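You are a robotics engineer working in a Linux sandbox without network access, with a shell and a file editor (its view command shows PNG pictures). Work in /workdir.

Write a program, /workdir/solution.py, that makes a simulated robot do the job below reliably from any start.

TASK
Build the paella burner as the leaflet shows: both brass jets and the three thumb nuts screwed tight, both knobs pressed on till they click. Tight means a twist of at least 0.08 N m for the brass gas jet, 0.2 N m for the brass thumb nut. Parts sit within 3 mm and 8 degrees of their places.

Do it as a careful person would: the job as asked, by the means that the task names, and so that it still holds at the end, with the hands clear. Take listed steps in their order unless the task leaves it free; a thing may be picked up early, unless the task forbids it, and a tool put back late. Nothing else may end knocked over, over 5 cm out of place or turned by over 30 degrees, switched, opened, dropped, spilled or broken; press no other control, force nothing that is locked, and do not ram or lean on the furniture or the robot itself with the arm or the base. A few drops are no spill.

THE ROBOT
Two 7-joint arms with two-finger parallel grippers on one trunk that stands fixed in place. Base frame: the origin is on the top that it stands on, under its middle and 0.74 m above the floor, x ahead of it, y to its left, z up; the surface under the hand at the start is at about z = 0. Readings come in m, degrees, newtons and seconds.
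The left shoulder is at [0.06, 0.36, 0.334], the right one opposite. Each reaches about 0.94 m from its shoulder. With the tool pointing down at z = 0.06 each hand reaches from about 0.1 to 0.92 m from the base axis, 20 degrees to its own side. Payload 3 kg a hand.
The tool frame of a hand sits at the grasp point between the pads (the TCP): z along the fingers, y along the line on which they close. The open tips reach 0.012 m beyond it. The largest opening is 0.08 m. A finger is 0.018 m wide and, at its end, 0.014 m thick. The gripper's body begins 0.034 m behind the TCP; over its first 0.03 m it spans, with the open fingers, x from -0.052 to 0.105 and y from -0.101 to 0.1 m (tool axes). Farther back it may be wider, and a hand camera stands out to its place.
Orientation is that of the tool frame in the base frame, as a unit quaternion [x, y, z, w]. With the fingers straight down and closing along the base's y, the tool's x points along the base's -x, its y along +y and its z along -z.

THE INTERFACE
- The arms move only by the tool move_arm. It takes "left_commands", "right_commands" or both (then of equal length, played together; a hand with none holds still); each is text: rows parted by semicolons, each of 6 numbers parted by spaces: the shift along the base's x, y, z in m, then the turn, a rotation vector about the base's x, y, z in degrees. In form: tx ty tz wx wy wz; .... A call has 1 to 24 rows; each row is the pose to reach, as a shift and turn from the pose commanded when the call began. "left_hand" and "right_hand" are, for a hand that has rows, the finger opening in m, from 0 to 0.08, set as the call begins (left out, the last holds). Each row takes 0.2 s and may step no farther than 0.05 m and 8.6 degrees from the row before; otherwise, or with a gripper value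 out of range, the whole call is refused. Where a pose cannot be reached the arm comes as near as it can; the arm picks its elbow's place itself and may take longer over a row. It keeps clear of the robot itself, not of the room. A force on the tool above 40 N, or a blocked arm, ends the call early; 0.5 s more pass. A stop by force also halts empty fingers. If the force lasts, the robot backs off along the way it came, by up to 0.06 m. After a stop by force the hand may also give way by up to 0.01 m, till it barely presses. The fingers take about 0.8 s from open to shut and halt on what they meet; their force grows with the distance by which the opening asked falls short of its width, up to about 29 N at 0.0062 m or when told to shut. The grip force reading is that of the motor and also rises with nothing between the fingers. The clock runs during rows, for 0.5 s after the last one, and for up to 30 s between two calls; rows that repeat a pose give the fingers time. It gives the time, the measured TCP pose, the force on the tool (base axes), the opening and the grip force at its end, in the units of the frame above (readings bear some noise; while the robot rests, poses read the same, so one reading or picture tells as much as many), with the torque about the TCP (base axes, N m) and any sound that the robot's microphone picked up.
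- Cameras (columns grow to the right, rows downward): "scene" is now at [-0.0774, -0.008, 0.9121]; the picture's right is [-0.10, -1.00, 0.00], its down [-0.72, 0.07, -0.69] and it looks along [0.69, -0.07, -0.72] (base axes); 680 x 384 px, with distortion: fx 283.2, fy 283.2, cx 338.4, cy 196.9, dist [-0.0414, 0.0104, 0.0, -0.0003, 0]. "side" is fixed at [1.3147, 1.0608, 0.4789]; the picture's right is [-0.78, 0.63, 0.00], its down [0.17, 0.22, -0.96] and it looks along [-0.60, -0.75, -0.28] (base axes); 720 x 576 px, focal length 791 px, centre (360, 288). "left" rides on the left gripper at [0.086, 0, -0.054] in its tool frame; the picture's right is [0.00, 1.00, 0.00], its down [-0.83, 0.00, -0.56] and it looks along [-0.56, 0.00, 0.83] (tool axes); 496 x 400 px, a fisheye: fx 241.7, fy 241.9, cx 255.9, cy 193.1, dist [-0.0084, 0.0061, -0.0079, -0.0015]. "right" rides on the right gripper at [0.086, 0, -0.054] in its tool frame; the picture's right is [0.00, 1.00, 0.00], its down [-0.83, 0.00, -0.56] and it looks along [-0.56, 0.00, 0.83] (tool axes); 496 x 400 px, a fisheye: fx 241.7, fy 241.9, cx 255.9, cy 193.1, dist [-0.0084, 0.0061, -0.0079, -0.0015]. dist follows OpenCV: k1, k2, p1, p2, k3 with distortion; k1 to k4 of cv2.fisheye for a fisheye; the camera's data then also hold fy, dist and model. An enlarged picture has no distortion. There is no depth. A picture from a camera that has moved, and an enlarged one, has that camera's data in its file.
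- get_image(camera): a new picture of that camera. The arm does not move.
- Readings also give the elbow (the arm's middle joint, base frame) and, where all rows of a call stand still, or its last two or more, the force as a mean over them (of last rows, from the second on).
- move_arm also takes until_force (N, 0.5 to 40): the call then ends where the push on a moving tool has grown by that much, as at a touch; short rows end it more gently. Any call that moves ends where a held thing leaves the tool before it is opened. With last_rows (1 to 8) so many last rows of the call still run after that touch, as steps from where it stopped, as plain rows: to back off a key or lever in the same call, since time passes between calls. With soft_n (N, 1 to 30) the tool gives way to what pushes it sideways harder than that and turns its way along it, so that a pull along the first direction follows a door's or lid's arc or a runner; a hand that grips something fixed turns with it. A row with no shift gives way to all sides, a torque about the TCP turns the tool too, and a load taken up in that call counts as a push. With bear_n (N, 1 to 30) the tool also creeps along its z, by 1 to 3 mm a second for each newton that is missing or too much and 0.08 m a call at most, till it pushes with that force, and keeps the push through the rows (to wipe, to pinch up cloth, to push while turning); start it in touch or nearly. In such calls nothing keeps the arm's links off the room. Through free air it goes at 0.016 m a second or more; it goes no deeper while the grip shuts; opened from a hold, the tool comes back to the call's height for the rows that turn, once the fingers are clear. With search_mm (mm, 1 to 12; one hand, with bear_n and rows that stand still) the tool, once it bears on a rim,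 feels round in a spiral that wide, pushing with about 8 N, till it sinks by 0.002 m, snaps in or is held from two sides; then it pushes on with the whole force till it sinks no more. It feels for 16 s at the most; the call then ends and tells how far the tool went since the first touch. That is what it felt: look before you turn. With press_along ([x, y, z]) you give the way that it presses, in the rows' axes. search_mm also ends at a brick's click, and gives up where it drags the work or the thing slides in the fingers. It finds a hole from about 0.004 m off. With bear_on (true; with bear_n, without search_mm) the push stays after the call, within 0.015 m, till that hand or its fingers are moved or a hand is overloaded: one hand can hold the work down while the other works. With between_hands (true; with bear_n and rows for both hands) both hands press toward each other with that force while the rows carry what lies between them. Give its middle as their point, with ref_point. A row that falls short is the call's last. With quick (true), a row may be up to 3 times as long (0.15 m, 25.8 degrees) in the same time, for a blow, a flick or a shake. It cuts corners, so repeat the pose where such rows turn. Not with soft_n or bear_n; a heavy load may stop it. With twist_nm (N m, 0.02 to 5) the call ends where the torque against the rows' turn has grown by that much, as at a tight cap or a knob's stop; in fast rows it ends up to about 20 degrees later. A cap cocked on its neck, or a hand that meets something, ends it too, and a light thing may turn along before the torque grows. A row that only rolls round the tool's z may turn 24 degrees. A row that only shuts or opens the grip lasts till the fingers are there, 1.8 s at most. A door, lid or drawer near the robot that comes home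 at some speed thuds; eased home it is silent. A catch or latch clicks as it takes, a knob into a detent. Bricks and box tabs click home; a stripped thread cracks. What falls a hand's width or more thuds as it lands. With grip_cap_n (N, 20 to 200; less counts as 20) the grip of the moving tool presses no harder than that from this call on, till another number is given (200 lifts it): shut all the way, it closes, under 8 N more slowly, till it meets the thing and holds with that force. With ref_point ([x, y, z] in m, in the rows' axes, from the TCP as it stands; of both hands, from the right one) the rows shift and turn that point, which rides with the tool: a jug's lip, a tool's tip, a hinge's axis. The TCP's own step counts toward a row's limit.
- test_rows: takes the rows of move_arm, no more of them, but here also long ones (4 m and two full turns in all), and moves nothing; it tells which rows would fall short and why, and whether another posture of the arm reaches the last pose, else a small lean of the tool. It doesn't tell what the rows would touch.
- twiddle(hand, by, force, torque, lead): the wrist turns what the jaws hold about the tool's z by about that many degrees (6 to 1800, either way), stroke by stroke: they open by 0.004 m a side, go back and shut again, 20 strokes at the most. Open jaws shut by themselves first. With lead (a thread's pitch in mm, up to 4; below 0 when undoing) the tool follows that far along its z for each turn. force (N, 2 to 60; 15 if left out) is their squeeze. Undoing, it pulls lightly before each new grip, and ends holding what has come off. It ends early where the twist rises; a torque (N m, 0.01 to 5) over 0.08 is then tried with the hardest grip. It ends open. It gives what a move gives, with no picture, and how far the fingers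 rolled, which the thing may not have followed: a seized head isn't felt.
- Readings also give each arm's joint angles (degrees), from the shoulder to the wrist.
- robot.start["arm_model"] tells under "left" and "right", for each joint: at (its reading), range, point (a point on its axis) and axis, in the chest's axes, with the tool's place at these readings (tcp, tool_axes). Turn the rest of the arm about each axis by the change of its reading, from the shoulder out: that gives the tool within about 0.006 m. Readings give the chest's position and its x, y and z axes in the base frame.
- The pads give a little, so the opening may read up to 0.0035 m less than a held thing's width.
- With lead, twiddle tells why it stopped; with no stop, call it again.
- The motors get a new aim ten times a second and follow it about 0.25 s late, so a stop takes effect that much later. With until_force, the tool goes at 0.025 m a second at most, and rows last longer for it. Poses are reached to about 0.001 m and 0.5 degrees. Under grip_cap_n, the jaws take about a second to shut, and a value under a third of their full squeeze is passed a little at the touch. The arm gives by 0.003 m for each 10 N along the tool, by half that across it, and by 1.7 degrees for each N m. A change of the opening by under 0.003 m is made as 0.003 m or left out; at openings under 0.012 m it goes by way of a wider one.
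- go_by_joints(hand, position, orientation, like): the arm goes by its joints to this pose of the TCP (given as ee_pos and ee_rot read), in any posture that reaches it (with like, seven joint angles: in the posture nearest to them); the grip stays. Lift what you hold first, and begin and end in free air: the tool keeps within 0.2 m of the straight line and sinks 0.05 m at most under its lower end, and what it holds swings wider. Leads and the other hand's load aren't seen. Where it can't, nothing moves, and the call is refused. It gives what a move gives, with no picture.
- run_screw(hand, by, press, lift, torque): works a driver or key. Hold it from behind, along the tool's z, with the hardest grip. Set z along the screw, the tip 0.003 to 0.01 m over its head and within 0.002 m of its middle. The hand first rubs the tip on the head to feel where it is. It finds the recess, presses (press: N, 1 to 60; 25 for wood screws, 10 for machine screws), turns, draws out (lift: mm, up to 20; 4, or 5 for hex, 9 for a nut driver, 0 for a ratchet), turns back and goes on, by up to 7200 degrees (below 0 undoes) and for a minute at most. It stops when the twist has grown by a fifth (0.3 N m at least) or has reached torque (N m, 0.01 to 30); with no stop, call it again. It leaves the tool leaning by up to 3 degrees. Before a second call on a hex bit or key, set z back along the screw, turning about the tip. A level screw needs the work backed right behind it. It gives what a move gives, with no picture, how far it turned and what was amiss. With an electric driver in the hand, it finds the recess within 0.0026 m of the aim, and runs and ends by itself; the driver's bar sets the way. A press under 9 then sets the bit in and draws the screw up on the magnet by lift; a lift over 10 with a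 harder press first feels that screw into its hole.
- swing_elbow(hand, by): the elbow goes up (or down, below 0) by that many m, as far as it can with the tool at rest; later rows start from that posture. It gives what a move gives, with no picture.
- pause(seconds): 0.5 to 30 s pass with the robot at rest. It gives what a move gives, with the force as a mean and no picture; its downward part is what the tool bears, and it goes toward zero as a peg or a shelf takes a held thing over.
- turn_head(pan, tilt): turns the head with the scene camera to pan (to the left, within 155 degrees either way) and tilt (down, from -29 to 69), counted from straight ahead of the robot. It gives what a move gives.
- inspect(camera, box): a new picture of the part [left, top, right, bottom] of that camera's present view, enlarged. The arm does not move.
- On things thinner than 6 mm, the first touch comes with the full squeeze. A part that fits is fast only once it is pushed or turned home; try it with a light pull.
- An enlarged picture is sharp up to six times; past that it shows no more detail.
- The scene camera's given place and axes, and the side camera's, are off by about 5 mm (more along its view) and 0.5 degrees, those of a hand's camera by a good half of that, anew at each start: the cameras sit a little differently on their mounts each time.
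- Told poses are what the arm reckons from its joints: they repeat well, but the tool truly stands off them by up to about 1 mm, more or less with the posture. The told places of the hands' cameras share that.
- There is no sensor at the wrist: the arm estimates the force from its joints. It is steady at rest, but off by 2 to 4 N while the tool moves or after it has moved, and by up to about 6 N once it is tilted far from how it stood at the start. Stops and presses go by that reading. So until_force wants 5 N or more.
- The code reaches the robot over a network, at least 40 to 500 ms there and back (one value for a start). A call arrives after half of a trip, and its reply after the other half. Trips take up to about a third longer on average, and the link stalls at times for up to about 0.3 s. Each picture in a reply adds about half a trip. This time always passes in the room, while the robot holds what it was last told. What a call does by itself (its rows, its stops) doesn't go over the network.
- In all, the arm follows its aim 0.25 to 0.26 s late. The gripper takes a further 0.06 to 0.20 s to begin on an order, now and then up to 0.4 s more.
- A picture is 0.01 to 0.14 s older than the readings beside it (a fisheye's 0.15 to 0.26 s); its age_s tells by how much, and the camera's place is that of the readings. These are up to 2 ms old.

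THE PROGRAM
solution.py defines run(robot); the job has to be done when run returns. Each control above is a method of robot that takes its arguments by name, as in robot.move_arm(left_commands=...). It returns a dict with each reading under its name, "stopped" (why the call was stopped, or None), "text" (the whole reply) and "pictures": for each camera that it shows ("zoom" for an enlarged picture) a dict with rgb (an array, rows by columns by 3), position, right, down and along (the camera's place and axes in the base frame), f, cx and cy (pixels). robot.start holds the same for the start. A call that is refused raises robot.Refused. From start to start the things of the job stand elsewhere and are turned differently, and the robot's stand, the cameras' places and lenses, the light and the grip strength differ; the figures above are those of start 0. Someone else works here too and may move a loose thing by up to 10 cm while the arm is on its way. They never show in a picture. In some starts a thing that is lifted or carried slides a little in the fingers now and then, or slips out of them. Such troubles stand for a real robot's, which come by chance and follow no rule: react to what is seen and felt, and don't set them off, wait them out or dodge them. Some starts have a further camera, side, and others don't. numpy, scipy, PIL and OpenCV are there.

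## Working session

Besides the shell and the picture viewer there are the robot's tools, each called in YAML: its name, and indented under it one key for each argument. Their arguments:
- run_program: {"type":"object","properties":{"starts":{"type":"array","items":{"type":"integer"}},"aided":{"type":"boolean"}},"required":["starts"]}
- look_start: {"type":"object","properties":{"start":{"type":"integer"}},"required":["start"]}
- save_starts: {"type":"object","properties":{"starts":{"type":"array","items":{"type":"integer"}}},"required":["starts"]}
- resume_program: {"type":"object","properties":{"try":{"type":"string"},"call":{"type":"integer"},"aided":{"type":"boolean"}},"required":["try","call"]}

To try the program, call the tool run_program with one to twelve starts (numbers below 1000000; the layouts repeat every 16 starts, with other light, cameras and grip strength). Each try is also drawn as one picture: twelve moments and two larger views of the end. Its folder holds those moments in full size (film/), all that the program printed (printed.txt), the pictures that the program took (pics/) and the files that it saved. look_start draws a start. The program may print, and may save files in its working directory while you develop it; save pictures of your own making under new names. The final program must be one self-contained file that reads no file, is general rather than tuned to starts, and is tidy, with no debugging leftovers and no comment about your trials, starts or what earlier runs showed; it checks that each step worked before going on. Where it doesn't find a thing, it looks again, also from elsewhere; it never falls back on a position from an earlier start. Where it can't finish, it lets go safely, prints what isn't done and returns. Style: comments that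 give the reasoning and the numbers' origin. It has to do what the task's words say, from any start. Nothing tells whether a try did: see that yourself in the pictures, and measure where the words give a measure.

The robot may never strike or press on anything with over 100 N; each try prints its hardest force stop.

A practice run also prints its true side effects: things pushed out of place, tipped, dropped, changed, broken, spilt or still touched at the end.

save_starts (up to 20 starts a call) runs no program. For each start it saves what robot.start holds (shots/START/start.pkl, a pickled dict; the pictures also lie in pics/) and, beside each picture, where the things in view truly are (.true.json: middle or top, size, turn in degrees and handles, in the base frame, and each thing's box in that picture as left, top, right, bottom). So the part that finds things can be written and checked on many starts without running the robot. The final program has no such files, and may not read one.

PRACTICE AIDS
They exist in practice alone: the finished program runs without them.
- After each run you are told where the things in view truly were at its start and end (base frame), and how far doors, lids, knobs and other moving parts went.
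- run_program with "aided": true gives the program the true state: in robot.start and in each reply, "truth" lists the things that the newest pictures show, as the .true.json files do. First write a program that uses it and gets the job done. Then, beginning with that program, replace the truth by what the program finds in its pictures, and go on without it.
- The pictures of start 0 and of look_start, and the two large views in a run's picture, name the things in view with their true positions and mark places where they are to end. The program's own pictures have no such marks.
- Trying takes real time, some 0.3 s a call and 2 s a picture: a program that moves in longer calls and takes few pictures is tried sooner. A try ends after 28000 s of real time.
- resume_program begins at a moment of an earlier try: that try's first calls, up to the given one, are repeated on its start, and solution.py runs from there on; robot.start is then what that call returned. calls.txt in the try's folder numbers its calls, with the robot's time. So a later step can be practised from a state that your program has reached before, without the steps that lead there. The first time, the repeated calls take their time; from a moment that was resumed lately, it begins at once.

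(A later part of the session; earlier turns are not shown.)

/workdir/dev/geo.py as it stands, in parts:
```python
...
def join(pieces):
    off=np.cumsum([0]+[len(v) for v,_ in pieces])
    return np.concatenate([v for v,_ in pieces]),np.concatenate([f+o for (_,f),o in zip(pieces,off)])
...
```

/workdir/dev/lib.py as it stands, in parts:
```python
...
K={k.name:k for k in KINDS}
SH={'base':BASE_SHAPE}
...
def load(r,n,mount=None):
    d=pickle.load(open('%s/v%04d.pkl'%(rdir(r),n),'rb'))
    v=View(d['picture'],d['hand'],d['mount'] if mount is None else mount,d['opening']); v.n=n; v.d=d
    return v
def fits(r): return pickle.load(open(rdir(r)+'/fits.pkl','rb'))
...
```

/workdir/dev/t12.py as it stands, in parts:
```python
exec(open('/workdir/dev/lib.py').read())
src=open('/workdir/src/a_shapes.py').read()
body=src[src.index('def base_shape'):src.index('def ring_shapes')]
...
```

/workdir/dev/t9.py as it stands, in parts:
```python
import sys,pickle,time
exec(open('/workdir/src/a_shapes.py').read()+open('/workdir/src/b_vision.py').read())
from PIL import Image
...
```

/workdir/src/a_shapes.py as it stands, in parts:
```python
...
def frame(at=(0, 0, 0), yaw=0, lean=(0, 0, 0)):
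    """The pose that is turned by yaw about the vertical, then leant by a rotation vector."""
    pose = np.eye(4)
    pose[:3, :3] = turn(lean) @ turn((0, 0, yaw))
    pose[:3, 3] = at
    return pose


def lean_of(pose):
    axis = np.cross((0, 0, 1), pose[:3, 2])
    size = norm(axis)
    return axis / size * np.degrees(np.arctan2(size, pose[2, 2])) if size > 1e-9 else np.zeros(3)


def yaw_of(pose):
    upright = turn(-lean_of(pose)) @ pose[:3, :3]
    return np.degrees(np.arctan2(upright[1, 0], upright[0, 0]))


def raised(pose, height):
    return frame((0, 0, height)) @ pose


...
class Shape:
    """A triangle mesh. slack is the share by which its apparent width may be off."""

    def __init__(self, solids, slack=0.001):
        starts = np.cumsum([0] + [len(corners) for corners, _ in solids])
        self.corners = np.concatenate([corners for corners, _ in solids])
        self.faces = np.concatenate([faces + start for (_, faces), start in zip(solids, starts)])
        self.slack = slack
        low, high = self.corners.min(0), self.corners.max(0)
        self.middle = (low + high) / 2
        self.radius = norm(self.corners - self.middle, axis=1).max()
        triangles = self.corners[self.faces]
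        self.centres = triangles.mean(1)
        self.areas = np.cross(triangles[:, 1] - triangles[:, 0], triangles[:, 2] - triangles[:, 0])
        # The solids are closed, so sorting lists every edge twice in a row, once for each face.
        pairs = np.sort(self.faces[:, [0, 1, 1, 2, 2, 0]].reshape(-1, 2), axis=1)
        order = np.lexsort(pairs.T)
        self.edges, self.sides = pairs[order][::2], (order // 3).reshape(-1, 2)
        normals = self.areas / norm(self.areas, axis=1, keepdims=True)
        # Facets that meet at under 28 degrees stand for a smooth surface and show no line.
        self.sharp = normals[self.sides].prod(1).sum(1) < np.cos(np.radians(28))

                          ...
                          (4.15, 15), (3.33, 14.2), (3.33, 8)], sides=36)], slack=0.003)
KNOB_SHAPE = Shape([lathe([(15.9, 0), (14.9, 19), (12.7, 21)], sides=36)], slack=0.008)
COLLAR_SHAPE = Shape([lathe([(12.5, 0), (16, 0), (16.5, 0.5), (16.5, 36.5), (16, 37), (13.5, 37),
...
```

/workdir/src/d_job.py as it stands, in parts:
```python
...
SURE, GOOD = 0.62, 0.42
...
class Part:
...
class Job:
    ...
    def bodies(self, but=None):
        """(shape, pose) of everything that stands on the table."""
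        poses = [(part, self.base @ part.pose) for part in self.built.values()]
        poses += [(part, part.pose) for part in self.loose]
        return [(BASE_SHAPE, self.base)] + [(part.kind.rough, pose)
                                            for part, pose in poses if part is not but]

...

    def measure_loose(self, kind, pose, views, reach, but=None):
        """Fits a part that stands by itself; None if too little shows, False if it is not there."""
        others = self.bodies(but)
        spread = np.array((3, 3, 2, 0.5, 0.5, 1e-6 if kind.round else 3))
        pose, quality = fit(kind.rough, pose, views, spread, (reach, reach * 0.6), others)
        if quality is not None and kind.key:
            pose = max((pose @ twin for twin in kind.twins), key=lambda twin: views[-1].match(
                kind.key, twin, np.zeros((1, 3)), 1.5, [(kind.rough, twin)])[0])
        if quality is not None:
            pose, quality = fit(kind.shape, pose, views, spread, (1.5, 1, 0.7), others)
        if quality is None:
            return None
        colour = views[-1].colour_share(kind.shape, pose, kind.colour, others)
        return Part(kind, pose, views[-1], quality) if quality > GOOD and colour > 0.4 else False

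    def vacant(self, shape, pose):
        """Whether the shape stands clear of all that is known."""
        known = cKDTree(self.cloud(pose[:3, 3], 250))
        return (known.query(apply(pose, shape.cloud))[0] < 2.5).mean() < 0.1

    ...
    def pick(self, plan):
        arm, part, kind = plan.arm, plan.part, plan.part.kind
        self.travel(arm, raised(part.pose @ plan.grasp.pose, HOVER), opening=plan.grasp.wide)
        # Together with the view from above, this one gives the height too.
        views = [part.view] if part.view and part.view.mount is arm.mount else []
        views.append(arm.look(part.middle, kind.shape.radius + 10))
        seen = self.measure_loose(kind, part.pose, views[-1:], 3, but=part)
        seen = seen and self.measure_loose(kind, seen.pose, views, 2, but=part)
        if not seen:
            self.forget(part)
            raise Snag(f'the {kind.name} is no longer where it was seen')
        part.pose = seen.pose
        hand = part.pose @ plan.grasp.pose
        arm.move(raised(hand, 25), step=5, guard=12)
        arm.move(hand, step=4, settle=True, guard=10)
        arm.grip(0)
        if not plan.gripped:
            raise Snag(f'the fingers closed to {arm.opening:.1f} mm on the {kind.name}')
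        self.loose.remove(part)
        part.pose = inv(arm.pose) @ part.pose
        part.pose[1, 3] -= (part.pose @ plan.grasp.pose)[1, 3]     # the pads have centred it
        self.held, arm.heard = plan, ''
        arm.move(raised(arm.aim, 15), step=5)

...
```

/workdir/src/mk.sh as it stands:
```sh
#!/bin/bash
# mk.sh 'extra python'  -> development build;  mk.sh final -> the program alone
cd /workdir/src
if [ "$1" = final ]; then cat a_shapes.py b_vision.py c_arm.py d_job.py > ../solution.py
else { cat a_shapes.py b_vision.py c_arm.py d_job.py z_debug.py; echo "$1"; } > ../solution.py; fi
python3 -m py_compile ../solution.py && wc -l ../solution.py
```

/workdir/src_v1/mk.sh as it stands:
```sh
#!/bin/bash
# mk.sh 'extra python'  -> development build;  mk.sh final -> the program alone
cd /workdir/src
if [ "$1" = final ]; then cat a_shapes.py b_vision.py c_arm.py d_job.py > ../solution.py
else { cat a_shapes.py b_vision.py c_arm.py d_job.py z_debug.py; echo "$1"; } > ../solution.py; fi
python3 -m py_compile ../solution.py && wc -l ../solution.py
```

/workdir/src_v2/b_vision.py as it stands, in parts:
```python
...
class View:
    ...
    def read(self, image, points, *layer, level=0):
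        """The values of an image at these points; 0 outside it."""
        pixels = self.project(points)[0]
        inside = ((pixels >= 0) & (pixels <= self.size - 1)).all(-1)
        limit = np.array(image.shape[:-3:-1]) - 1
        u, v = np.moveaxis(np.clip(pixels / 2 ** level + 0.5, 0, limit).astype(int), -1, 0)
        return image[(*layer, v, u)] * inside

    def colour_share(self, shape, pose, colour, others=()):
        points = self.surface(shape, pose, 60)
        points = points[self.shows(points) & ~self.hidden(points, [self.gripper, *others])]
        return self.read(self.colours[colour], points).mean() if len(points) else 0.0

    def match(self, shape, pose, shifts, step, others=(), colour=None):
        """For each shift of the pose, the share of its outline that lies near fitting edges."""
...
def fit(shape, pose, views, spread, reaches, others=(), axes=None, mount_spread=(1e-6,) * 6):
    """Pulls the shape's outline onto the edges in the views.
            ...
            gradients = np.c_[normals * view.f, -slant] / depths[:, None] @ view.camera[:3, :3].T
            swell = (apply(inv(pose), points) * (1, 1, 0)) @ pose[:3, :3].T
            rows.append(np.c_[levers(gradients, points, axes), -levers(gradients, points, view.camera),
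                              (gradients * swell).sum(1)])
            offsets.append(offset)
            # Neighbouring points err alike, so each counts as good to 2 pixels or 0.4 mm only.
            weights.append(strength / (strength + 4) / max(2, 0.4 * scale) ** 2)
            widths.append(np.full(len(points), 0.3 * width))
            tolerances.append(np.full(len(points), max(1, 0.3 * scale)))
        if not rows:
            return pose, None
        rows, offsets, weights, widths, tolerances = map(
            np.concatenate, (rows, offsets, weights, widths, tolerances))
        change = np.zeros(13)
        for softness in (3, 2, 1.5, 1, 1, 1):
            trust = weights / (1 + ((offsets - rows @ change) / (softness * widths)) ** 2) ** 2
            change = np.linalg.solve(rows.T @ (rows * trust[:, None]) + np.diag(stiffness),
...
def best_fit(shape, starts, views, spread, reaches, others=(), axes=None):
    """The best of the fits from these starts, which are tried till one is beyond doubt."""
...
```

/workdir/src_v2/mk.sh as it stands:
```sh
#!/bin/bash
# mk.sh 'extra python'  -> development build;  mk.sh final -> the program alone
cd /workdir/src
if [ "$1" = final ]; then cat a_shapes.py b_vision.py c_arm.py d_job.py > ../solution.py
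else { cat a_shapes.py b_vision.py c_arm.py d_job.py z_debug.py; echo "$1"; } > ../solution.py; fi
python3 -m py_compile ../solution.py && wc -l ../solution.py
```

View /workdir/dev/m.png

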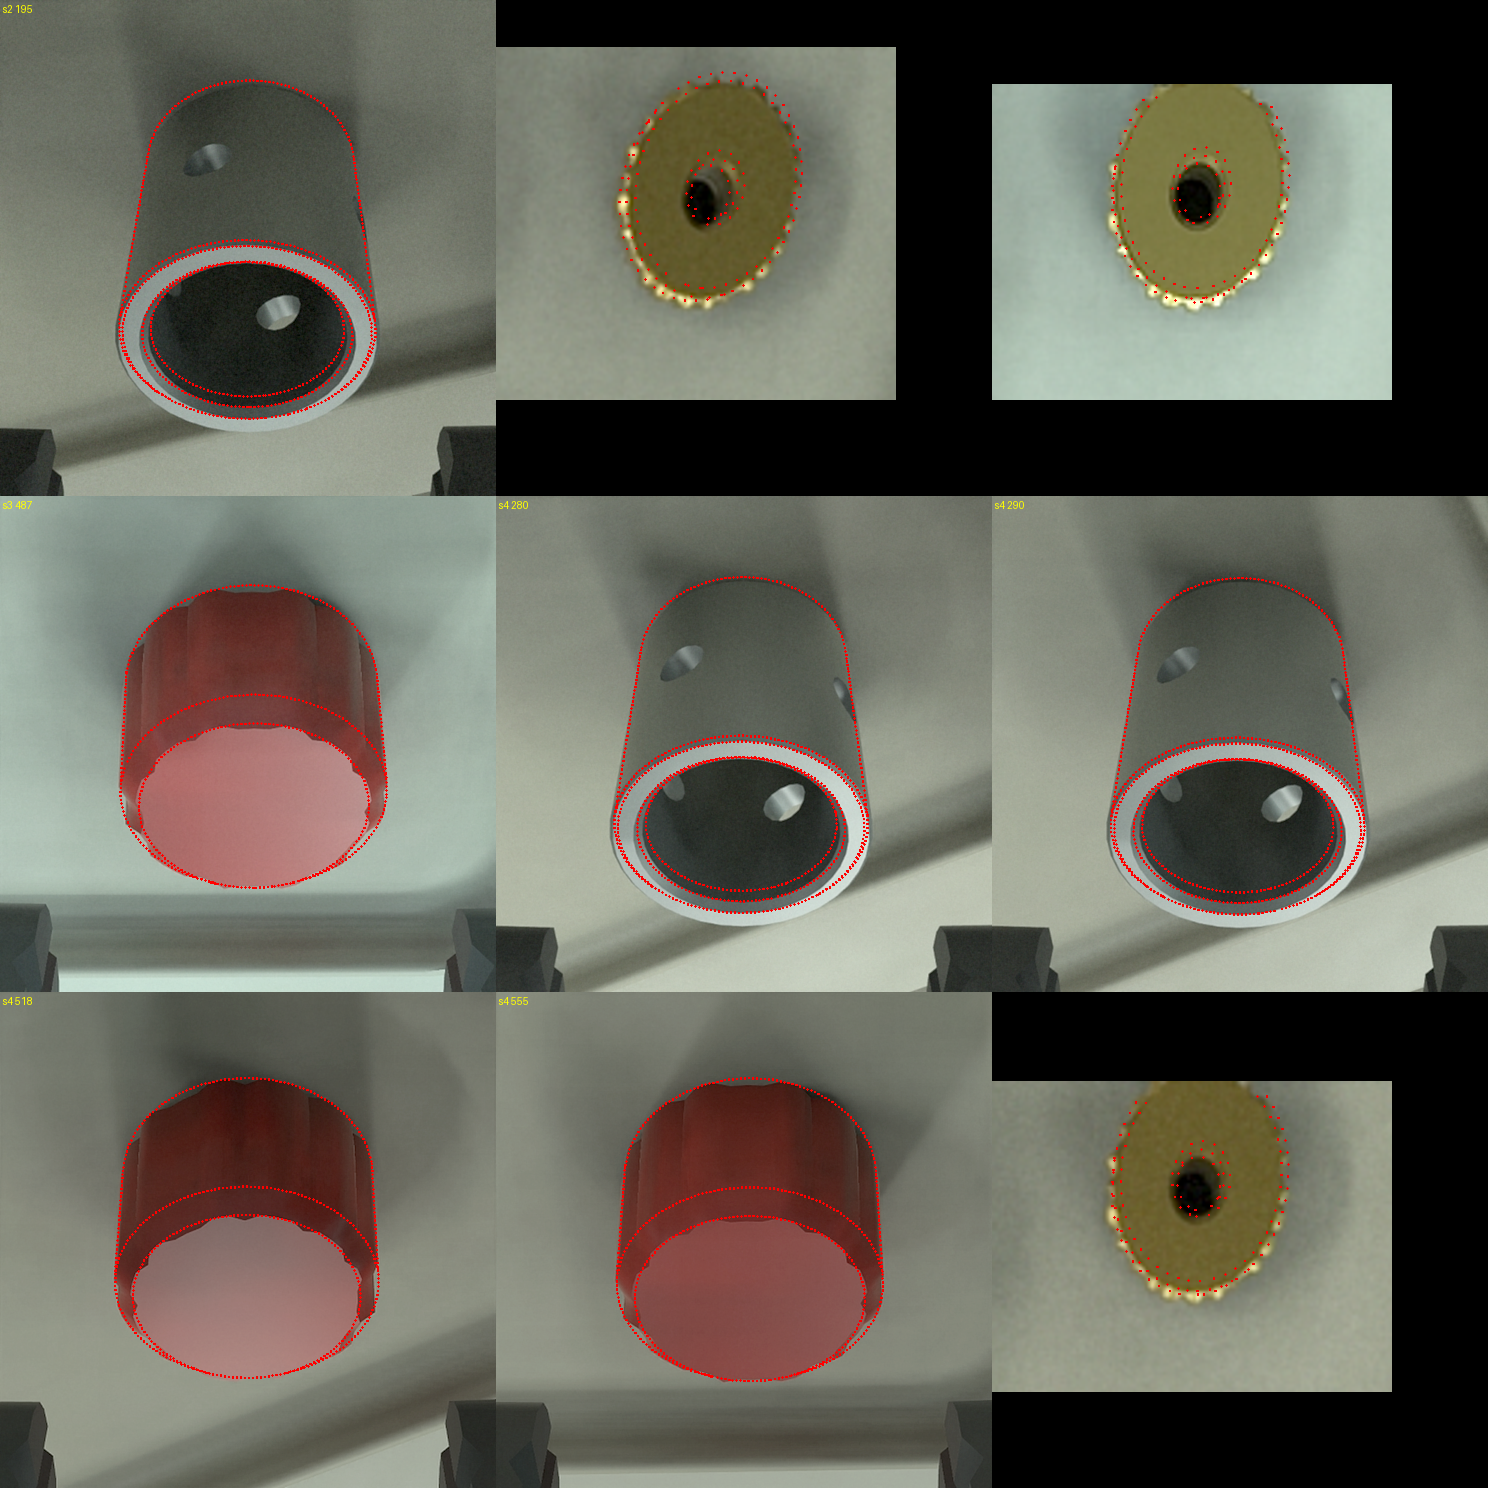

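```bash
cd /workdir; python3 - <<'E'
p='/workdir/src/a_shapes.py'; s=open(p).read()
s=s.replace('''    """A triangle mesh. slack is the share by which its apparent width may be off."""

    def __init__(self, solids, slack=0.001):''','''    """A triangle mesh. Its apparent width may be off by the share slack, an edge by play mm."""

    def __init__(self, solids, slack=0.001, play=0.3):''')
s=s.replace("        self.slack = slack\n","        self.slack, self.play = slack, play\n")
s=s.replace("sides=36)], slack=0.008)","sides=36)], slack=0.008, play=0.5)")
open(p,'w').write(s)
p='/workdir/src/b_vision.py'; s=open(p).read()
s=s.replace("max(1, 0.3 * scale)))","max(1, shape.play * scale)))")
open(p,'w').write(s)
p='/workdir/src/d_job.py'; s=open(p).read()
a=s.index("    def measure_loose("); b=s.index("    def vacant(")
s=s[:a]+'''    def measure_loose(self, kind, pose, views, reach, but=None, rises=(0,)):
        """Fits a part that stands by itself; None if too little shows, False if it is not there."""
        others = self.bodies(but)
        spread = np.array((3, 3, 2, 0.5, 0.5, 1e-6 if kind.round else 3))
        level = frame(pose[:3, 3], yaw_of(pose))
        pose, quality = best_fit(kind.rough, [raised(level, rise) for rise in rises], views, spread,
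                                 (reach, reach * 0.6, 1.5), others)
        if quality and kind.key:
            pose = max((pose @ twin for twin in kind.twins), key=lambda twin: views[-1].match(
                kind.key, twin, np.zeros((1, 3)), 1.5, [(kind.rough, twin)])[0])
        pose, quality = fit(kind.shape, pose, views, spread, (1.5, 1, 0.7), others)
        if quality is None:
            return None
        colour = views[-1].colour_share(kind.shape, pose, kind.colour, others)
        return Part(kind, pose, views[-1], quality) if quality > GOOD and colour > 0.4 else False

'''+s[b:]
s=s.replace("seen = self.measure_loose(kind, part.pose, views[-1:], 3, but=part)","seen = self.measure_loose(kind, part.pose, views[-1:], 3, part, rises=(0, 2, -2, 4, -4))")
s=s.replace("seen = seen and self.measure_loose(kind, seen.pose, views, 2, but=part)","seen = seen and self.measure_loose(kind, seen.pose, views, 1.5, part)")
open(p,'w').write(s)
E
cat > /tmp/a.py <<'E'
exec(open('/workdir/dev/lib.py').read())
for s in (2,3,4,5):
    r='025_start%d'%s; F=fits(r); out=[]
    for i,f in enumerate(F):
        if 'pick' in f['who'] and f['reaches'][0]==3 and len(f['views'])==1:
            k=K[f['name'].rstrip('~')]
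            if k.name not in('air collar','knob','jet','thumb nut'): continue
            v=load(r,f['views'][0],f['mount'])
            job=Job.__new__(Job); job.bodies=lambda but=None: [(SH[n],T) for n,T in f['others']]
            p=job.measure_loose(k,f['start'],[v],3,None,(0,2,-2,4,-4))
            out.append('%s z0 %.1f -> %s'%(k.name[:5],f['start'][2,3],p and 'z %.1f l %.1f q %.2f'%(p.pose[2,3],norm(lean_of(p.pose)),p.quality)))
    print(s,' | '.join(out))
E
python3 /tmp/a.py
```

```text
2 jet z0 3.9 -> z 4.0 l 0.3 q 0.83 | jet z0 3.7 -> z 4.2 l 0.1 q 0.81 | air c z0 1.9 -> z 4.1 l 0.2 q 0.95 | air c z0 1.1 -> z 3.8 l 0.1 q 0.95 | thumb z0 5.2 -> z 4.4 l 0.4 q 0.84 | thumb z0 5.3 -> z 4.3 l 0.5 q 0.82 | thumb z0 3.0 -> z 4.3 l 0.3 q 0.84 | knob z0 1.1 -> z 3.2 l 0.4 q 0.90 | knob z0 0.8 -> z 3.9 l 0.3 q 0.86
3 jet z0 3.6 -> z 4.6 l 0.3 q 0.79 | jet z0 3.5 -> z 5.2 l 0.4 q 0.77 | air c z0 0.6 -> z 3.7 l 0.2 q 0.93 | air c z0 0.9 -> z 3.8 l 0.1 q 0.93 | thumb z0 4.3 -> z 4.4 l 0.5 q 0.83 | thumb z0 4.1 -> z 4.6 l 0.6 q 0.82 | thumb z0 3.5 -> z 4.3 l 0.3 q 0.82 | knob z0 1.6 -> z 3.4 l 0.2 q 0.84 | knob z0 1.3 -> z 3.7 l 0.3 q 0.80 | knob z0 3.1 -> z 3.9 l 0.3 q 0.88
4 jet z0 3.7 -> z 4.9 l 0.3 q 0.80 | jet z0 3.8 -> z 5.2 l 0.4 q 0.78 | air c z0 1.4 -> z 3.9 l 0.1 q 0.96 | air c z0 1.4 -> z 3.9 l 0.1 q 0.95 | thumb z0 5.4 -> z 4.0 l 0.4 q 0.80 | thumb z0 3.9 -> z 4.2 l 0.4 q 0.81 | thumb z0 3.0 -> z 4.2 l 0.4 q 0.82 | knob z0 1.9 -> z 3.3 l 0.2 q 0.82 | knob z0 1.4 -> z 3.3 l 0.3 q 0.78
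5 jet z0 4.0 -> z 4.2 l 0.3 q 0.78 | jet z0 3.9 -> z 4.6 l 0.3 q 0.77 | air c z0 1.1 -> z 3.8 l 0.2 q 0.97 | air c z0 1.1 -> z 3.3 l 0.2 q 0.94 | thumb z0 5.3 -> z 4.7 l 0.4 q 0.84 | thumb z0 4.3 -> z 4.6 l 0.5 q 0.87 | thumb z0 5.0 -> z 4.4 l 0.7 q 0.82 | knob z0 1.1 -> z 3.7 l 0.3 q 0.86 | knob z0 0.6 -> z 4.0 l 0.5 q 0.84
```

```bash
cd /workdir/src; ./mk.sh ""; df -h /workdir | tail -1; du -sh /workdir/runs; cd ../dev; timeout 500 python3 t16.py 0.3 0 1 2>&1 | tail -3 | cut -c1-200
```

```text
1460 ../solution.py
/dev/vda        252G  2.9G   79G   4% /
1.5G	/workdir/runs
0 4s jet0:R5.0 * jet1:R1.1 coll0:R8.7 coll1:R8.7 ring0:R5.2 * ring0:R6.1 * rest0:L4.8 rest>:L5.2 rest1:R8.0 rest>:L2.9 * rest2:R8.2 nut0:L8.6 * nut1:L8.5 * guar>:R4.2 nut2:L7.8 * guar0:R8.6 guar1:L8.4
1 6s jet0:R6.9 jet1:R1.1 * coll0:R8.7 coll1:R8.7 ring0:R5.2 ring0:R6.0 rest0:L8.0 * rest>:L2.5 rest1:L5.6 * rest>:L3.1 * rest2:L2.5 nut0:L8.7 nut1:L8.3 nut2:L7.3 guar0:L8.0 guar1:L8.4 guar2:L8.6 knob0
```

run_program:
  starts: [6,7,8,9,10,11,12,13,14,15,16,17]

```text
start 6: the program ran to its end; ended at 1464 s after 789 calls; force stops 0; side effects: none; picture: runs/026_start6/film.png
truly, at the start (base frame, m): paella burner base middle [0.54, -0.076, 0.045], turned 92.0 degrees; air collar middle [0.657, -0.36, 0.022], turned 90.0 degrees; small burner ring middle [0.506, -0.386, 0.019], turned -30.0 degrees; air collar middle [0.657, -0.295, 0.022], turned 90.0 degrees; large burner ring middle [0.506, -0.384, 0.019], turned 30.0 degrees; iron pan rest middle [0.606, 0.194, 0.022], turned 94.0 degrees; wind guard middle [0.547, 0.211, 0.039], turned 94.0 degrees; iron pan rest middle [0.598, 0.316, 0.022], turned 94.0 degrees; wind guard middle [0.492, 0.208, 0.039],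 turned 94.0 degrees; iron pan rest middle [0.666, 0.198, 0.022], turned 94.0 degrees; wind guard middle [0.437, 0.204, 0.039], turned 94.0 degrees; brass gas jet middle [0.657, -0.475, 0.014], turned 90.0 degrees; red gas knob middle [0.66, 0.287, 0.015], turned 94.0 degrees; brass gas jet middle [0.657, -0.42, 0.014], turned 90.0 degrees; red gas knob middle [0.656, 0.349, 0.015], turned 94.0 degrees; brass thumb nut middle [0.542, 0.341, 0.012], turned 94.0 degrees
truly, at the end (base frame, m): paella burner base middle [0.54, -0.076, 0.045], turned 92.0 degrees; air collar middle [0.549, -0.096, 0.028], turned 180.0 degrees; small burner ring middle [0.515, -0.078, 0.05], turned -28.0 degrees; air collar middle [0.587, -0.03, 0.028], turned 180.0 degrees; large burner ring middle [0.515, -0.075, 0.05], turned 32.0 degrees; iron pan rest middle [0.419, -0.081, 0.083], turned -178.0 degrees; wind guard middle [0.634, -0.073, 0.045], turned -88.0 degrees; iron pan rest middle [0.556, 0.005, 0.083], turned 62.0 degrees; wind guard middle [0.456, -0.184, 0.045], turned 152.0 degrees; iron pan rest middle [0.563, -0.156, 0.083], turned -58.0 degrees; wind guard middle [0.448, 0.026, 0.045], turned 32.0 degrees; brass gas jet middle [0.548, -0.096, 0.027], turned 82.0 degrees; red gas knob middle [0.685, -0.035, 0.047], turned 81.0 degrees; brass gas jet middle [0.587, -0.03, 0.027], turned -120.0 degrees; red gas knob middle [0.688, -0.105, 0.047], turned 54.0 degrees; brass thumb nut middle [0.57, 0.031, 0.085], turned 123.0 degrees
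 (0 of 1) measure_loose knob [758, 761] (630.70 356.00 4.32) yaw 1.85 lean (-0.20 -0.07) q 0.71
[761 1409s]   fit#431 measure_loose/pick/fetch knob [758, 761] (630.64 356.00 4.42) yaw 1.85 lean (-0.25 -0.26) q 0.73
[765 1416s] picked w 29.9 (-0.90 -0.08 -19.68) yaw -0.10 lean (-0.25 0.09) q [12.4, 33.7, -10.9, 121.1, 14.1, 26.2, -7.5] grip 45.4
[765 1416s] == checkpoint held
[770 1424s]   fit#437 (5 of 20) measure_held knob [769, 770] (-0.07 -0.35 -19.84) yaw -0.10 lean (-0.60 -0.04) q 0.78
[770 1424s]   fit#452 measure_base/line_up/insert/advance base [769, 770] (511.76 -76.56 -0.15) yaw 2.01 lean (-0.01 0.01) q 0.85
[772 1431s] move_arm left {'until_force': 6} (684.90 -35.80 57.10) yaw -17.61 lean (0.57 -0.09) w 29.9 F [-0.2, 0.3, 2.2] T [-0.24, -0.13, -0.09] ["stopped in row 11 (left hand): the force on the tool changed by as much as was asked; the commanded pose now lies on the row's line, as far along as the tool got"]
gap 1.0389601505084798 [ 0.35 -0.45]
[773 1432s] == checkpoint secure
[776 1434s]   fit#453 measure_base/secure/advance base [775, 776] (511.11 -76.61 -0.01) yaw 1.86 lean (0.00 -0.00) q 0.8
[776 1434s]   fit#454 (0 of 4) secure knob [775, 776] (684.30 -35.68 37.55) yaw -18.14 lean (-0.10 -0.28) q 0.78
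check knob gap 1.1 misfit 0.5 q 0.78
[779 1442s] move_arm left {'until_force': 20} (684.60 -35.90 70.30) yaw -18.06 lean (0.00 0.00) w 0.0 F [-0.3, -0.3, 3.6] T [0.09, -0.18, -0.28] ["stopped in row 16 (left hand): the force on the tool changed by as much as was asked; the commanded pose now lies on the row's line, as far along as the tool got"]
[781 1448s] move_arm left {'until_force': 30} (684.90 -36.30 70.20) yaw -18.06 lean (0.00 0.00) w 0.0 F [0.4, 0.1, 4.8] T [0.15, -0.07, -0.17] ["stopped in row 19 (left hand): the force on the tool changed by as much as was asked; the commanded pose now lies on the row's line, as far along as the tool got"]
[783 1454s] move_arm left {'until_force': 39} (684.40 -36.20 69.10) yaw -18.06 lean (-0.02 -0.11) w 0.0 F [-11.7, 9.2, 30.4] T [0.0, 0.18, -0.22] ['heard: snap']
[784 1456s] == checkpoint secure
[787 1458s]   fit#458 measure_base/secure/advance base [786, 787] (511.81 -75.72 -0.26) yaw 1.81 lean (-0.00 0.01) q 0.86
[787 1458s]   fit#459 (0 of 4) secure knob [786, 787] (684.54 -35.31 36.43) yaw -18.18 lean (-0.05 -0.29) q 0.75
check knob gap 0.3 misfit 0.2 q 0.75
[789 1464s] parked left [-3.6, 10.5, -12.9, 116.5, 3.1, 53.3, -63.1]
The burner is built.
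[789 1464s] real time 2302 cpu 67 views 133

start 7: the program ran to its end; ended at 1446 s after 800 calls; force stops 0; side effects: none; picture: runs/026_start7/film.png
truly, at the start (base frame, m): paella burner base middle [0.518, 0.035, 0.045], turned 90.0 degrees; air collar middle [0.657, -0.26, 0.022], turned 90.0 degrees; small burner ring middle [0.506, -0.286, 0.019], turned -30.0 degrees; air collar middle [0.657, -0.195, 0.022], turned 90.0 degrees; large burner ring middle [0.506, -0.284, 0.019], turned 30.0 degrees; iron pan rest middle [0.601, 0.3, 0.022], turned 96.0 degrees; wind guard middle [0.541, 0.315, 0.039], turned 96.0 degrees; iron pan rest middle [0.589, 0.421, 0.022], turned 96.0 degrees; wind guard middle [0.486, 0.31, 0.039], turned 96.0 degrees; iron pan rest middle [0.66, 0.306, 0.022], turned 96.0 degrees; wind guard middle [0.431, 0.304, 0.039], turned 96.0 degrees; brass gas jet middle [0.657, -0.375, 0.014], turned 90.0 degrees; red gas knob middle [0.652, 0.394, 0.015], turned 96.0 degrees; brass gas jet middle [0.657, -0.32, 0.014], turned 90.0 degrees; red gas knob middle [0.646, 0.456, 0.015], turned 96.0 degrees; brass thumb nut middle [0.532, 0.445, 0.012], turned 96.0 degrees
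truly, at the end (base frame, m): paella burner base middle [0.517, 0.035, 0.045], turned 90.0 degrees; air collar middle [0.567, 0.079, 0.028], turned -180.0 degrees; small burner ring middle [0.494, 0.034, 0.05], turned -30.0 degrees; air collar middle [0.525, 0.015, 0.028], turned 91.0 degrees; large burner ring middle [0.493, 0.037, 0.05], turned 30.0 degrees; iron pan rest middle [0.537, 0.115, 0.083], turned 60.0 degrees; wind guard middle [0.612, 0.034, 0.045], turned -90.0 degrees; iron pan rest middle [0.398, 0.035, 0.083], turned 180.0 degrees; wind guard middle [0.43, 0.14, 0.045], turned 30.0 degrees; iron pan rest middle [0.537, -0.045, 0.083], turned -60.0 degrees; wind guard middle [0.429, -0.069, 0.045], turned 150.0 degrees; brass gas jet middle [0.525, 0.015, 0.027], turned 80.0 degrees; red gas knob middle [0.665, 0.07, 0.047], turned 79.0 degrees; brass gas jet middle [0.567, 0.079, 0.027], turned 161.0 degrees; red gas knob middle [0.664, 0.0, 0.047], turned 36.0 degrees; brass thumb nut middle [0.552, 0.141, 0.085], turned -87.0 degrees
ean (-0.27 -0.12) q 0.79
[774 1403s]   fit#548 measure_loose/pick/fetch knob [774] (652.08 393.65 4.15) yaw -0.45 lean (-0.27 -0.32) q 0.85
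[774 1403s]   fit#549 (0 of 1) measure_loose knob [771, 774] (652.24 393.63 3.97) yaw -0.45 lean (-0.27 -0.19) q 0.76
[774 1403s]   fit#550 measure_loose/pick/fetch knob [771, 774] (652.03 393.65 4.22) yaw -0.45 lean (-0.30 -0.40) q 0.82
[778 1410s] picked w 30.6 (-0.08 -0.06 -17.98) yaw 0.01 lean (-0.18 -0.06) q [-0.7, 35.5, -2.4, 116.6, 3.2, 27.6, -6.0] grip 23.7
[778 1410s] == checkpoint held
[783 1417s]   fit#551 (0 of 1) measure_held knob [782, 783] (0.16 -0.01 -18.18) yaw 0.01 lean (-0.00 0.15) q 0.81
[783 1417s]   fit#552 measure_base/line_up/insert/advance base [782, 783] (490.44 34.58 -0.23) yaw -0.26 lean (-0.01 0.01) q 0.94
[785 1423s] move_arm left {'until_force': 6} (664.90 68.70 55.70) yaw -20.28 lean (0.25 0.07) w 30.4 F [-1.0, 1.3, 1.5] T [-0.05, 0.0, 0.17] ["stopped in row 12 (left hand): the force on the tool changed by as much as was asked; the commanded pose now lies on the row's line, as far along as the tool got"]
gap 1.3846518814093542 [ 0.49 -0.19]
[786 1424s] == checkpoint secure
[789 1426s]   fit#553 measure_base/secure/advance base [788, 789] (490.22 34.74 -0.44) yaw -0.36 lean (-0.01 0.02) q 0.89
[789 1426s]   fit#554 (0 of 1) secure knob [788, 789] (664.49 68.80 37.64) yaw -20.36 lean (-0.34 -0.24) q 0.86
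check knob gap 1.7 misfit 0.4 q 0.86
[792 1433s] move_arm left {'until_force': 20} (664.80 68.50 71.00) yaw -20.28 lean (-0.11 0.02) w 0.0 F [-0.2, -0.4, 2.9] T [0.18, 0.09, 0.16] ["stopped in row 14 (left hand): the force on the tool changed by as much as was asked; the commanded pose now lies on the row's line, as far along as the tool got"]
[794 1438s] move_arm left {'until_force': 30} (665.20 68.30 70.10) yaw -20.28 lean (-0.11 0.02) w 0.0 F [0.0, 0.8, 0.3] T [0.01, -0.04, 0.0] ['heard: snap', "stopped in row 18 (left hand): the force on the tool changed by as much as was asked; the commanded pose now lies on the row's line, as far along as the tool got"]
[795 1439s] == checkpoint secure
[798 1441s]   fit#555 measure_base/secure/advance base [797, 798] (490.34 34.75 -0.24) yaw -0.35 lean (-0.01 0.01) q 0.93
[798 1441s]   fit#556 (0 of 1) secure knob [797, 798] (664.39 68.67 36.45) yaw -20.35 lean (-0.37 -0.22) q 0.85
check knob gap 0.3 misfit 0.3 q 0.85
[800 1446s] parked left [-14.1, 10.4, -2.1, 116.2, 0.9, 53.6, -61.8]
The burner is built.
[800 1446s] real time 2249 cpu 88 views 142

start 8: the program ran to its end; ended at 1457 s after 792 calls; force stops 0; side effects: none; picture: runs/026_start8/film.png
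truly, at the start (base frame, m): paella burner base middle [0.559, -0.084, 0.045], turned 91.0 degrees; air collar middle [0.657, -0.36, 0.022], turned 90.0 degrees; small burner ring middle [0.506, -0.386, 0.019], turned -30.0 degrees; air collar middle [0.657, -0.295, 0.022], turned 90.0 degrees; large burner ring middle [0.506, -0.384, 0.019], turned 30.0 degrees; iron pan rest middle [0.581, 0.176, 0.022], turned 89.0 degrees; wind guard middle [0.523, 0.198, 0.039], turned 89.0 degrees; iron pan rest middle [0.583, 0.298, 0.022], turned 89.0 degrees; wind guard middle [0.468, 0.199, 0.039], turned 89.0 degrees; iron pan rest middle [0.641, 0.176, 0.022], turned 89.0 degrees; wind guard middle [0.413, 0.2, 0.039], turned 89.0 degrees; brass gas jet middle [0.657, -0.475, 0.014], turned 90.0 degrees; red gas knob middle [0.642, 0.265, 0.015], turned 89.0 degrees; brass gas jet middle [0.657, -0.42, 0.014], turned 90.0 degrees; red gas knob middle [0.643, 0.327, 0.015], turned 89.0 degrees; brass thumb nut middle [0.529, 0.328, 0.012], turned 89.0 degrees
truly, at the end (base frame, m): paella burner base middle [0.559, -0.085, 0.045], turned 91.0 degrees; air collar middle [0.567, -0.104, 0.028], turned 174.0 degrees; small burner ring middle [0.535, -0.086, 0.05], turned -29.0 degrees; air collar middle [0.608, -0.04, 0.028], turned -180.0 degrees; large burner ring middle [0.535, -0.083, 0.05], turned 31.0 degrees; iron pan rest middle [0.439, -0.087, 0.083], turned -179.0 degrees; wind guard middle [0.653, -0.083, 0.045], turned -89.0 degrees; iron pan rest middle [0.578, -0.004, 0.083], turned 61.0 degrees; wind guard middle [0.473, -0.191, 0.045], turned 151.0 degrees; iron pan rest middle [0.58, -0.165, 0.083], turned -59.0 degrees; wind guard middle [0.47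, 0.019, 0.045], turned 31.0 degrees; brass gas jet middle [0.567, -0.104, 0.027], turned 81.0 degrees; red gas knob middle [0.706, -0.048, 0.047], turned 95.0 degrees; brass gas jet middle [0.608, -0.04, 0.027], turned -120.0 degrees; red gas knob middle [0.706, -0.118, 0.047], turned 29.0 degrees; brass thumb nut middle [0.592, 0.022, 0.085], turned 125.0 degrees
-0.38) q 0.79
[765 1411s]   fit#405 measure_loose/pick/fetch knob [765] (499.08 226.79 4.06) yaw -19.46 lean (0.41 -0.53) q 0.85
[765 1411s]   fit#406 (0 of 1) measure_loose knob [762, 765] (499.23 227.02 3.71) yaw -19.46 lean (0.36 -0.36) q 0.74
[765 1411s]   fit#407 measure_loose/pick/fetch knob [762, 765] (499.10 226.83 4.01) yaw -19.46 lean (0.44 -0.52) q 0.8
[769 1418s] picked w 30.2 (0.40 -0.02 -17.09) yaw -70.03 lean (-0.08 -0.31) q [41.9, 56.7, 14.9, 77.3, -17.0, 47.8, 11.2] grip 35.5
[769 1418s] == checkpoint held
[775 1428s]   fit#408 (0 of 1) measure_held knob [774, 775] (0.15 -0.01 -16.86) yaw -70.03 lean (-0.69 0.03) q 0.83
[775 1428s]   fit#409 measure_base/line_up/insert/advance base [774, 775] (532.00 -84.42 -0.32) yaw 0.54 lean (0.00 0.01) q 0.96
[777 1433s] move_arm right {'until_force': 6} (706.30 -118.00 54.60) yaw 20.51 lean (0.77 0.26) w 30.2 F [-2.1, 1.2, 1.0] T [-0.1, 0.17, 0.08] ["stopped in row 11 (right hand): the force on the tool changed by as much as was asked; the commanded pose now lies on the row's line, as far along as the tool got"]
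gap 1.6916066082704972 [0.05 0.03]
[778 1434s] == checkpoint secure
[781 1436s]   fit#410 measure_base/secure/advance base [780, 781] (532.09 -84.51 -0.14) yaw 0.67 lean (0.00 0.01) q 0.88
[781 1436s]   fit#411 (0 of 1) secure knob [780, 781] (706.82 -117.63 37.68) yaw -49.33 lean (-0.07 -0.55) q 0.85
check knob gap 1.4 misfit 0.4 q 0.85
[784 1444s] move_arm right {'until_force': 20} (707.20 -117.40 70.80) yaw 20.51 lean (0.21 0.15) w 0.0 F [-0.6, 0.0, 1.0] T [-0.18, 0.08, 0.0] ["stopped in row 15 (right hand): the force on the tool changed by as much as was asked; the commanded pose now lies on the row's line, as far along as the tool got"]
[786 1449s] move_arm right {'until_force': 30} (706.70 -117.20 69.60) yaw 20.51 lean (0.11 0.02) w 0.0 F [-0.5, 0.3, -0.2] T [0.05, 0.11, 0.01] ['heard: snap', "stopped in row 17 (right hand): the force on the tool changed by as much as was asked; the commanded pose now lies on the row's line, as far along as the tool got"]
[787 1450s] == checkpoint secure
[790 1452s]   fit#412 measure_base/secure/advance base [789, 790] (531.68 -84.73 -0.20) yaw 0.67 lean (-0.00 0.01) q 0.92
[790 1452s]   fit#413 (0 of 1) secure knob [789, 790] (706.22 -117.99 36.38) yaw -49.33 lean (0.14 -0.52) q 0.86
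check knob gap 0.2 misfit 0.4 q 0.86
[792 1457s] parked right [-17.6, 10.2, 1.8, 116.6, -0.2, 53.1, -60.4]
The burner is built.
[792 1457s] real time 2241 cpu 66 views 133

start 9: the program ran to its end; ended at 746 s after 413 calls; force stops 0; side effects: pb rest2 is still touched; picture: runs/026_start9/film.png
truly, at the start (base frame, m): paella burner base middle [0.54, -0.076, 0.045], turned 91.0 degrees; air collar middle [0.657, -0.36, 0.022], turned 90.0 degrees; small burner ring middle [0.506, -0.386, 0.019], turned -30.0 degrees; air collar middle [0.657, -0.295, 0.022], turned 90.0 degrees; large burner ring middle [0.506, -0.384, 0.019], turned 30.0 degrees; iron pan rest middle [0.599, 0.205, 0.022], turned 96.0 degrees; wind guard middle [0.539, 0.22, 0.039], turned 96.0 degrees; iron pan rest middle [0.587, 0.327, 0.022], turned 96.0 degrees; wind guard middle [0.484, 0.215, 0.039], turned 96.0 degrees; iron pan rest middle [0.659, 0.211, 0.022], turned 96.0 degrees; wind guard middle [0.429, 0.21, 0.039], turned 96.0 degrees; brass gas jet middle [0.657, -0.475, 0.014], turned 90.0 degrees; red gas knob middle [0.65, 0.3, 0.015], turned 96.0 degrees; brass gas jet middle [0.657, -0.42, 0.014], turned 90.0 degrees; red gas knob middle [0.644, 0.362, 0.015], turned 96.0 degrees; brass thumb nut middle [0.53, 0.35, 0.012], turned 96.0 degrees
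truly, at the end (base frame, m): paella burner base middle [0.54, -0.076, 0.045], turned 91.0 degrees; air collar middle [0.548, -0.096, 0.028], turned -180.0 degrees; small burner ring middle [0.516, -0.078, 0.05], turned -29.0 degrees; air collar middle [0.589, -0.031, 0.028], turned -180.0 degrees; large burner ring middle [0.516, -0.075, 0.05], turned 31.0 degrees; iron pan rest middle [0.6, 0.205, 0.022], turned 96.0 degrees; wind guard middle [0.539, 0.22, 0.039], turned 96.0 degrees; iron pan rest middle [0.561, -0.156, 0.083], turned -59.0 degrees; wind guard middle [0.484, 0.215, 0.039], turned 96.0 degrees; iron pan rest middle [0.624, 0.18, 0.057], turned 1.0 degrees; wind guard middle [0.429, 0.21, 0.039], turned 96.0 degrees; brass gas jet middle [0.548, -0.096, 0.027], turned 80.0 degrees; red gas knob middle [0.65, 0.3, 0.015], turned 96.0 degrees; brass gas jet middle [0.588, -0.031, 0.027], turned -121.0 degrees; red gas knob middle [0.644, 0.362, 0.015], turned 96.0 degrees; brass thumb nut middle [0.53, 0.35, 0.012], turned 96.0 degrees
the tool got"]
Trying again: the left hand was stopped: stopped in row 18 (left hand): the force on the tool changed by as much as was asked; the commanded pose now lies on the row's line, as far along as the tool got.
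[397 693s] == checkpoint RECOVER
[399 699s] parked left [-8.2, 10.2, -8.2, 116.7, 2.0, 53.2, -62.7]
[401 703s]   fit#292 find_base/recover/build base [401] (513.04 -76.31 0.44) yaw 1.23 lean (-0.01 0.15) q 0.79
[401 703s] == checkpoint held
[402 708s] parked right [-8.1, 10.2, -8.0, 116.6, 1.6, 53.4, -61.7]
[404 717s] move_arm left {'until_force': 12} (600.10 180.30 78.10) yaw -179.08 lean (0.00 -0.23) w 11.6 F [0.2, 0.4, 2.1] T [-0.21, 0.08, -0.01] ["stopped in row 18 (left hand): the force on the tool changed by as much as was asked; the commanded pose now lies on the row's line, as far along as the tool got"]
Trying again: the left hand was stopped: stopped in row 18 (left hand): the force on the tool changed by as much as was asked; the commanded pose now lies on the row's line, as far along as the tool got.
[404 717s] == checkpoint RECOVER
[406 722s] parked left [-8.4, 10.0, -7.9, 117.0, 1.8, 52.7, -62.3]
[408 726s]   fit#293 find_base/recover/build base [408] (512.70 -76.18 0.69) yaw 1.19 lean (-0.03 0.12) q 0.78
[408 726s] == checkpoint held
[409 731s] parked right [-8.0, 10.3, -8.2, 116.4, 1.6, 53.4, -61.8]
[411 739s] move_arm left {'until_force': 12} (600.00 180.60 78.00) yaw -178.74 lean (-0.34 -0.12) w 11.6 F [0.1, 0.9, 1.3] T [-0.1, 0.11, -0.1] ["stopped in row 18 (left hand): the force on the tool changed by as much as was asked; the commanded pose now lies on the row's line, as far along as the tool got"]
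Trying again: the left hand was stopped: stopped in row 18 (left hand): the force on the tool changed by as much as was asked; the commanded pose now lies on the row's line, as far along as the tool got.
[413 746s] move_arm left {'until_force': 12} (601.20 179.30 78.10) yaw -179.31 lean (-0.34 -0.12) w 11.6 F [-1.4, -0.9, 1.3] T [0.1, -0.01, -0.01] ["stopped in row 18 (left hand): the force on the tool changed by as much as was asked; the commanded pose now lies on the row's line, as far along as the tool got"]
The hands are not clear: the left hand was stopped: stopped in row 18 (left hand): the force on the tool changed by as much as was asked; the commanded pose now lies on the row's line, as far along as the tool got.
Not done: 2 x pan rest, 3 x thumb nut, 3 x wind guard, 2 x knob
[413 746s] real time 1103 cpu 72 views 68

start 10: the program ran to its end; ended at 1363 s after 806 calls; force stops 0; side effects: none; picture: runs/026_start10/film.png
truly, at the start (base frame, m): paella burner base middle [0.543, -0.078, 0.045], turned 89.0 degrees; air collar middle [0.657, -0.36, 0.022], turned 90.0 degrees; small burner ring middle [0.506, -0.386, 0.019], turned -30.0 degrees; air collar middle [0.657, -0.295, 0.022], turned 90.0 degrees; large burner ring middle [0.506, -0.383, 0.019], turned 30.0 degrees; iron pan rest middle [0.6, 0.182, 0.022], turned 92.0 degrees; wind guard middle [0.541, 0.201, 0.039], turned 92.0 degrees; iron pan rest middle [0.597, 0.304, 0.022], turned 92.0 degrees; wind guard middle [0.486, 0.2, 0.039], turned 92.0 degrees; iron pan rest middle [0.66, 0.183, 0.022], turned 92.0 degrees; wind guard middle [0.431, 0.198, 0.039], turned 92.0 degrees; brass gas jet middle [0.657, -0.475, 0.014], turned 90.0 degrees; red gas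 knob middle [0.657, 0.272, 0.015], turned 92.0 degrees; brass gas jet middle [0.657, -0.42, 0.014], turned 90.0 degrees; red gas knob middle [0.656, 0.334, 0.015], turned 92.0 degrees; brass thumb nut middle [0.542, 0.331, 0.012], turned 92.0 degrees
truly, at the end (base frame, m): paella burner base middle [0.542, -0.078, 0.045], turned 89.0 degrees; air collar middle [0.55, -0.098, 0.028], turned -176.0 degrees; small burner ring middle [0.518, -0.079, 0.05], turned -31.0 degrees; air collar middle [0.592, -0.035, 0.028], turned -180.0 degrees; large burner ring middle [0.518, -0.076, 0.05], turned 29.0 degrees; iron pan rest middle [0.422, -0.076, 0.083], turned 179.0 degrees; wind guard middle [0.637, -0.079, 0.045], turned -91.0 degrees; iron pan rest middle [0.563, 0.002, 0.083], turned 59.0 degrees; wind guard middle [0.453, -0.182, 0.045], turned 149.0 degrees; iron pan rest middle [0.561, -0.159, 0.083], turned -61.0 degrees; wind guard middle [0.456, 0.028, 0.045], turned 29.0 degrees; brass gas jet middle [0.55, -0.098, 0.027], turned 80.0 degrees; red gas knob middle [0.69, -0.045, 0.047], turned 100.0 degrees; brass gas jet middle [0.592, -0.035, 0.027], turned -120.0 degrees; red gas knob middle [0.689, -0.115, 0.047], turned 51.0 degrees; brass thumb nut middle [0.578, 0.027, 0.085], turned 127.0 degrees
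5] (504.13 238.10 3.27) yaw -11.48 lean (0.05 -0.02) q 0.7
[775 1314s] pick knob right seat 0 merit 7.7 (504.23 238.23 20.72) yaw 48.52 lean (0.10 -0.04) -> (688.45 -113.07 54.02) yaw 18.52 lean (0.03 0.01)
[779 1321s]   fit#425 (4 of 5) measure_loose knob [779] (504.58 238.04 3.45) yaw -11.48 lean (0.11 -0.21) q 0.8
[779 1321s]   fit#426 measure_loose/pick/fetch knob [779] (504.18 237.56 4.14) yaw -11.48 lean (0.26 -0.36) q 0.86
[779 1321s]   fit#427 (0 of 1) measure_loose knob [775, 779] (504.38 237.82 3.77) yaw -11.48 lean (0.15 -0.24) q 0.76
[779 1321s]   fit#428 measure_loose/pick/fetch knob [775, 779] (504.25 237.64 4.03) yaw -11.48 lean (0.24 -0.38) q 0.82
[783 1328s] picked w 29.6 (-0.08 -0.06 -18.17) yaw -59.99 lean (-0.19 -0.02) q [43.0, 58.9, 14.4, 73.0, -16.2, 49.7, 12.7] grip 41.1
[783 1328s] == checkpoint held
[789 1336s]   fit#429 (0 of 1) measure_held knob [788, 789] (0.01 0.12 -17.97) yaw -59.99 lean (-0.09 -0.15) q 0.83
[789 1336s]   fit#430 measure_base/line_up/insert/advance base [788, 789] (515.59 -77.19 -0.18) yaw -0.77 lean (0.00 0.00) q 0.92
gap 1.307776669971176 [0.31 0.25]
[792 1343s] == checkpoint secure
[795 1344s]   fit#431 measure_base/secure/advance base [794, 795] (514.98 -77.63 -0.10) yaw -0.45 lean (-0.01 0.00) q 0.91
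[795 1344s]   fit#432 (0 of 1) secure knob [794, 795] (688.78 -114.26 37.74) yaw -40.45 lean (0.15 -0.42) q 0.87
check knob gap 1.4 misfit 0.3 q 0.87
[798 1351s] move_arm right {'until_force': 20} (689.50 -113.70 70.90) yaw 19.23 lean (0.11 0.02) w 0.0 F [-1.0, 1.7, 4.7] T [-0.17, -0.13, 0.3] ["stopped in row 15 (right hand): the force on the tool changed by as much as was asked; the commanded pose now lies on the row's line, as far along as the tool got"]
[800 1356s] move_arm right {'until_force': 30} (688.80 -113.70 69.80) yaw 19.23 lean (0.11 0.02) w 0.0 F [-0.1, 0.5, 1.4] T [-0.13, -0.2, 0.09] ['heard: snap', "stopped in row 19 (right hand): the force on the tool changed by as much as was asked; the commanded pose now lies on the row's line, as far along as the tool got"]
[801 1357s] == checkpoint secure
[804 1359s]   fit#433 measure_base/secure/advance base [803, 804] (514.91 -78.09 0.16) yaw -0.37 lean (-0.01 -0.01) q 0.91
[804 1359s]   fit#434 (0 of 1) secure knob [803, 804] (688.98 -114.36 36.57) yaw -40.37 lean (0.25 -0.36) q 0.85
check knob gap -0.0 misfit 0.3 q 0.85
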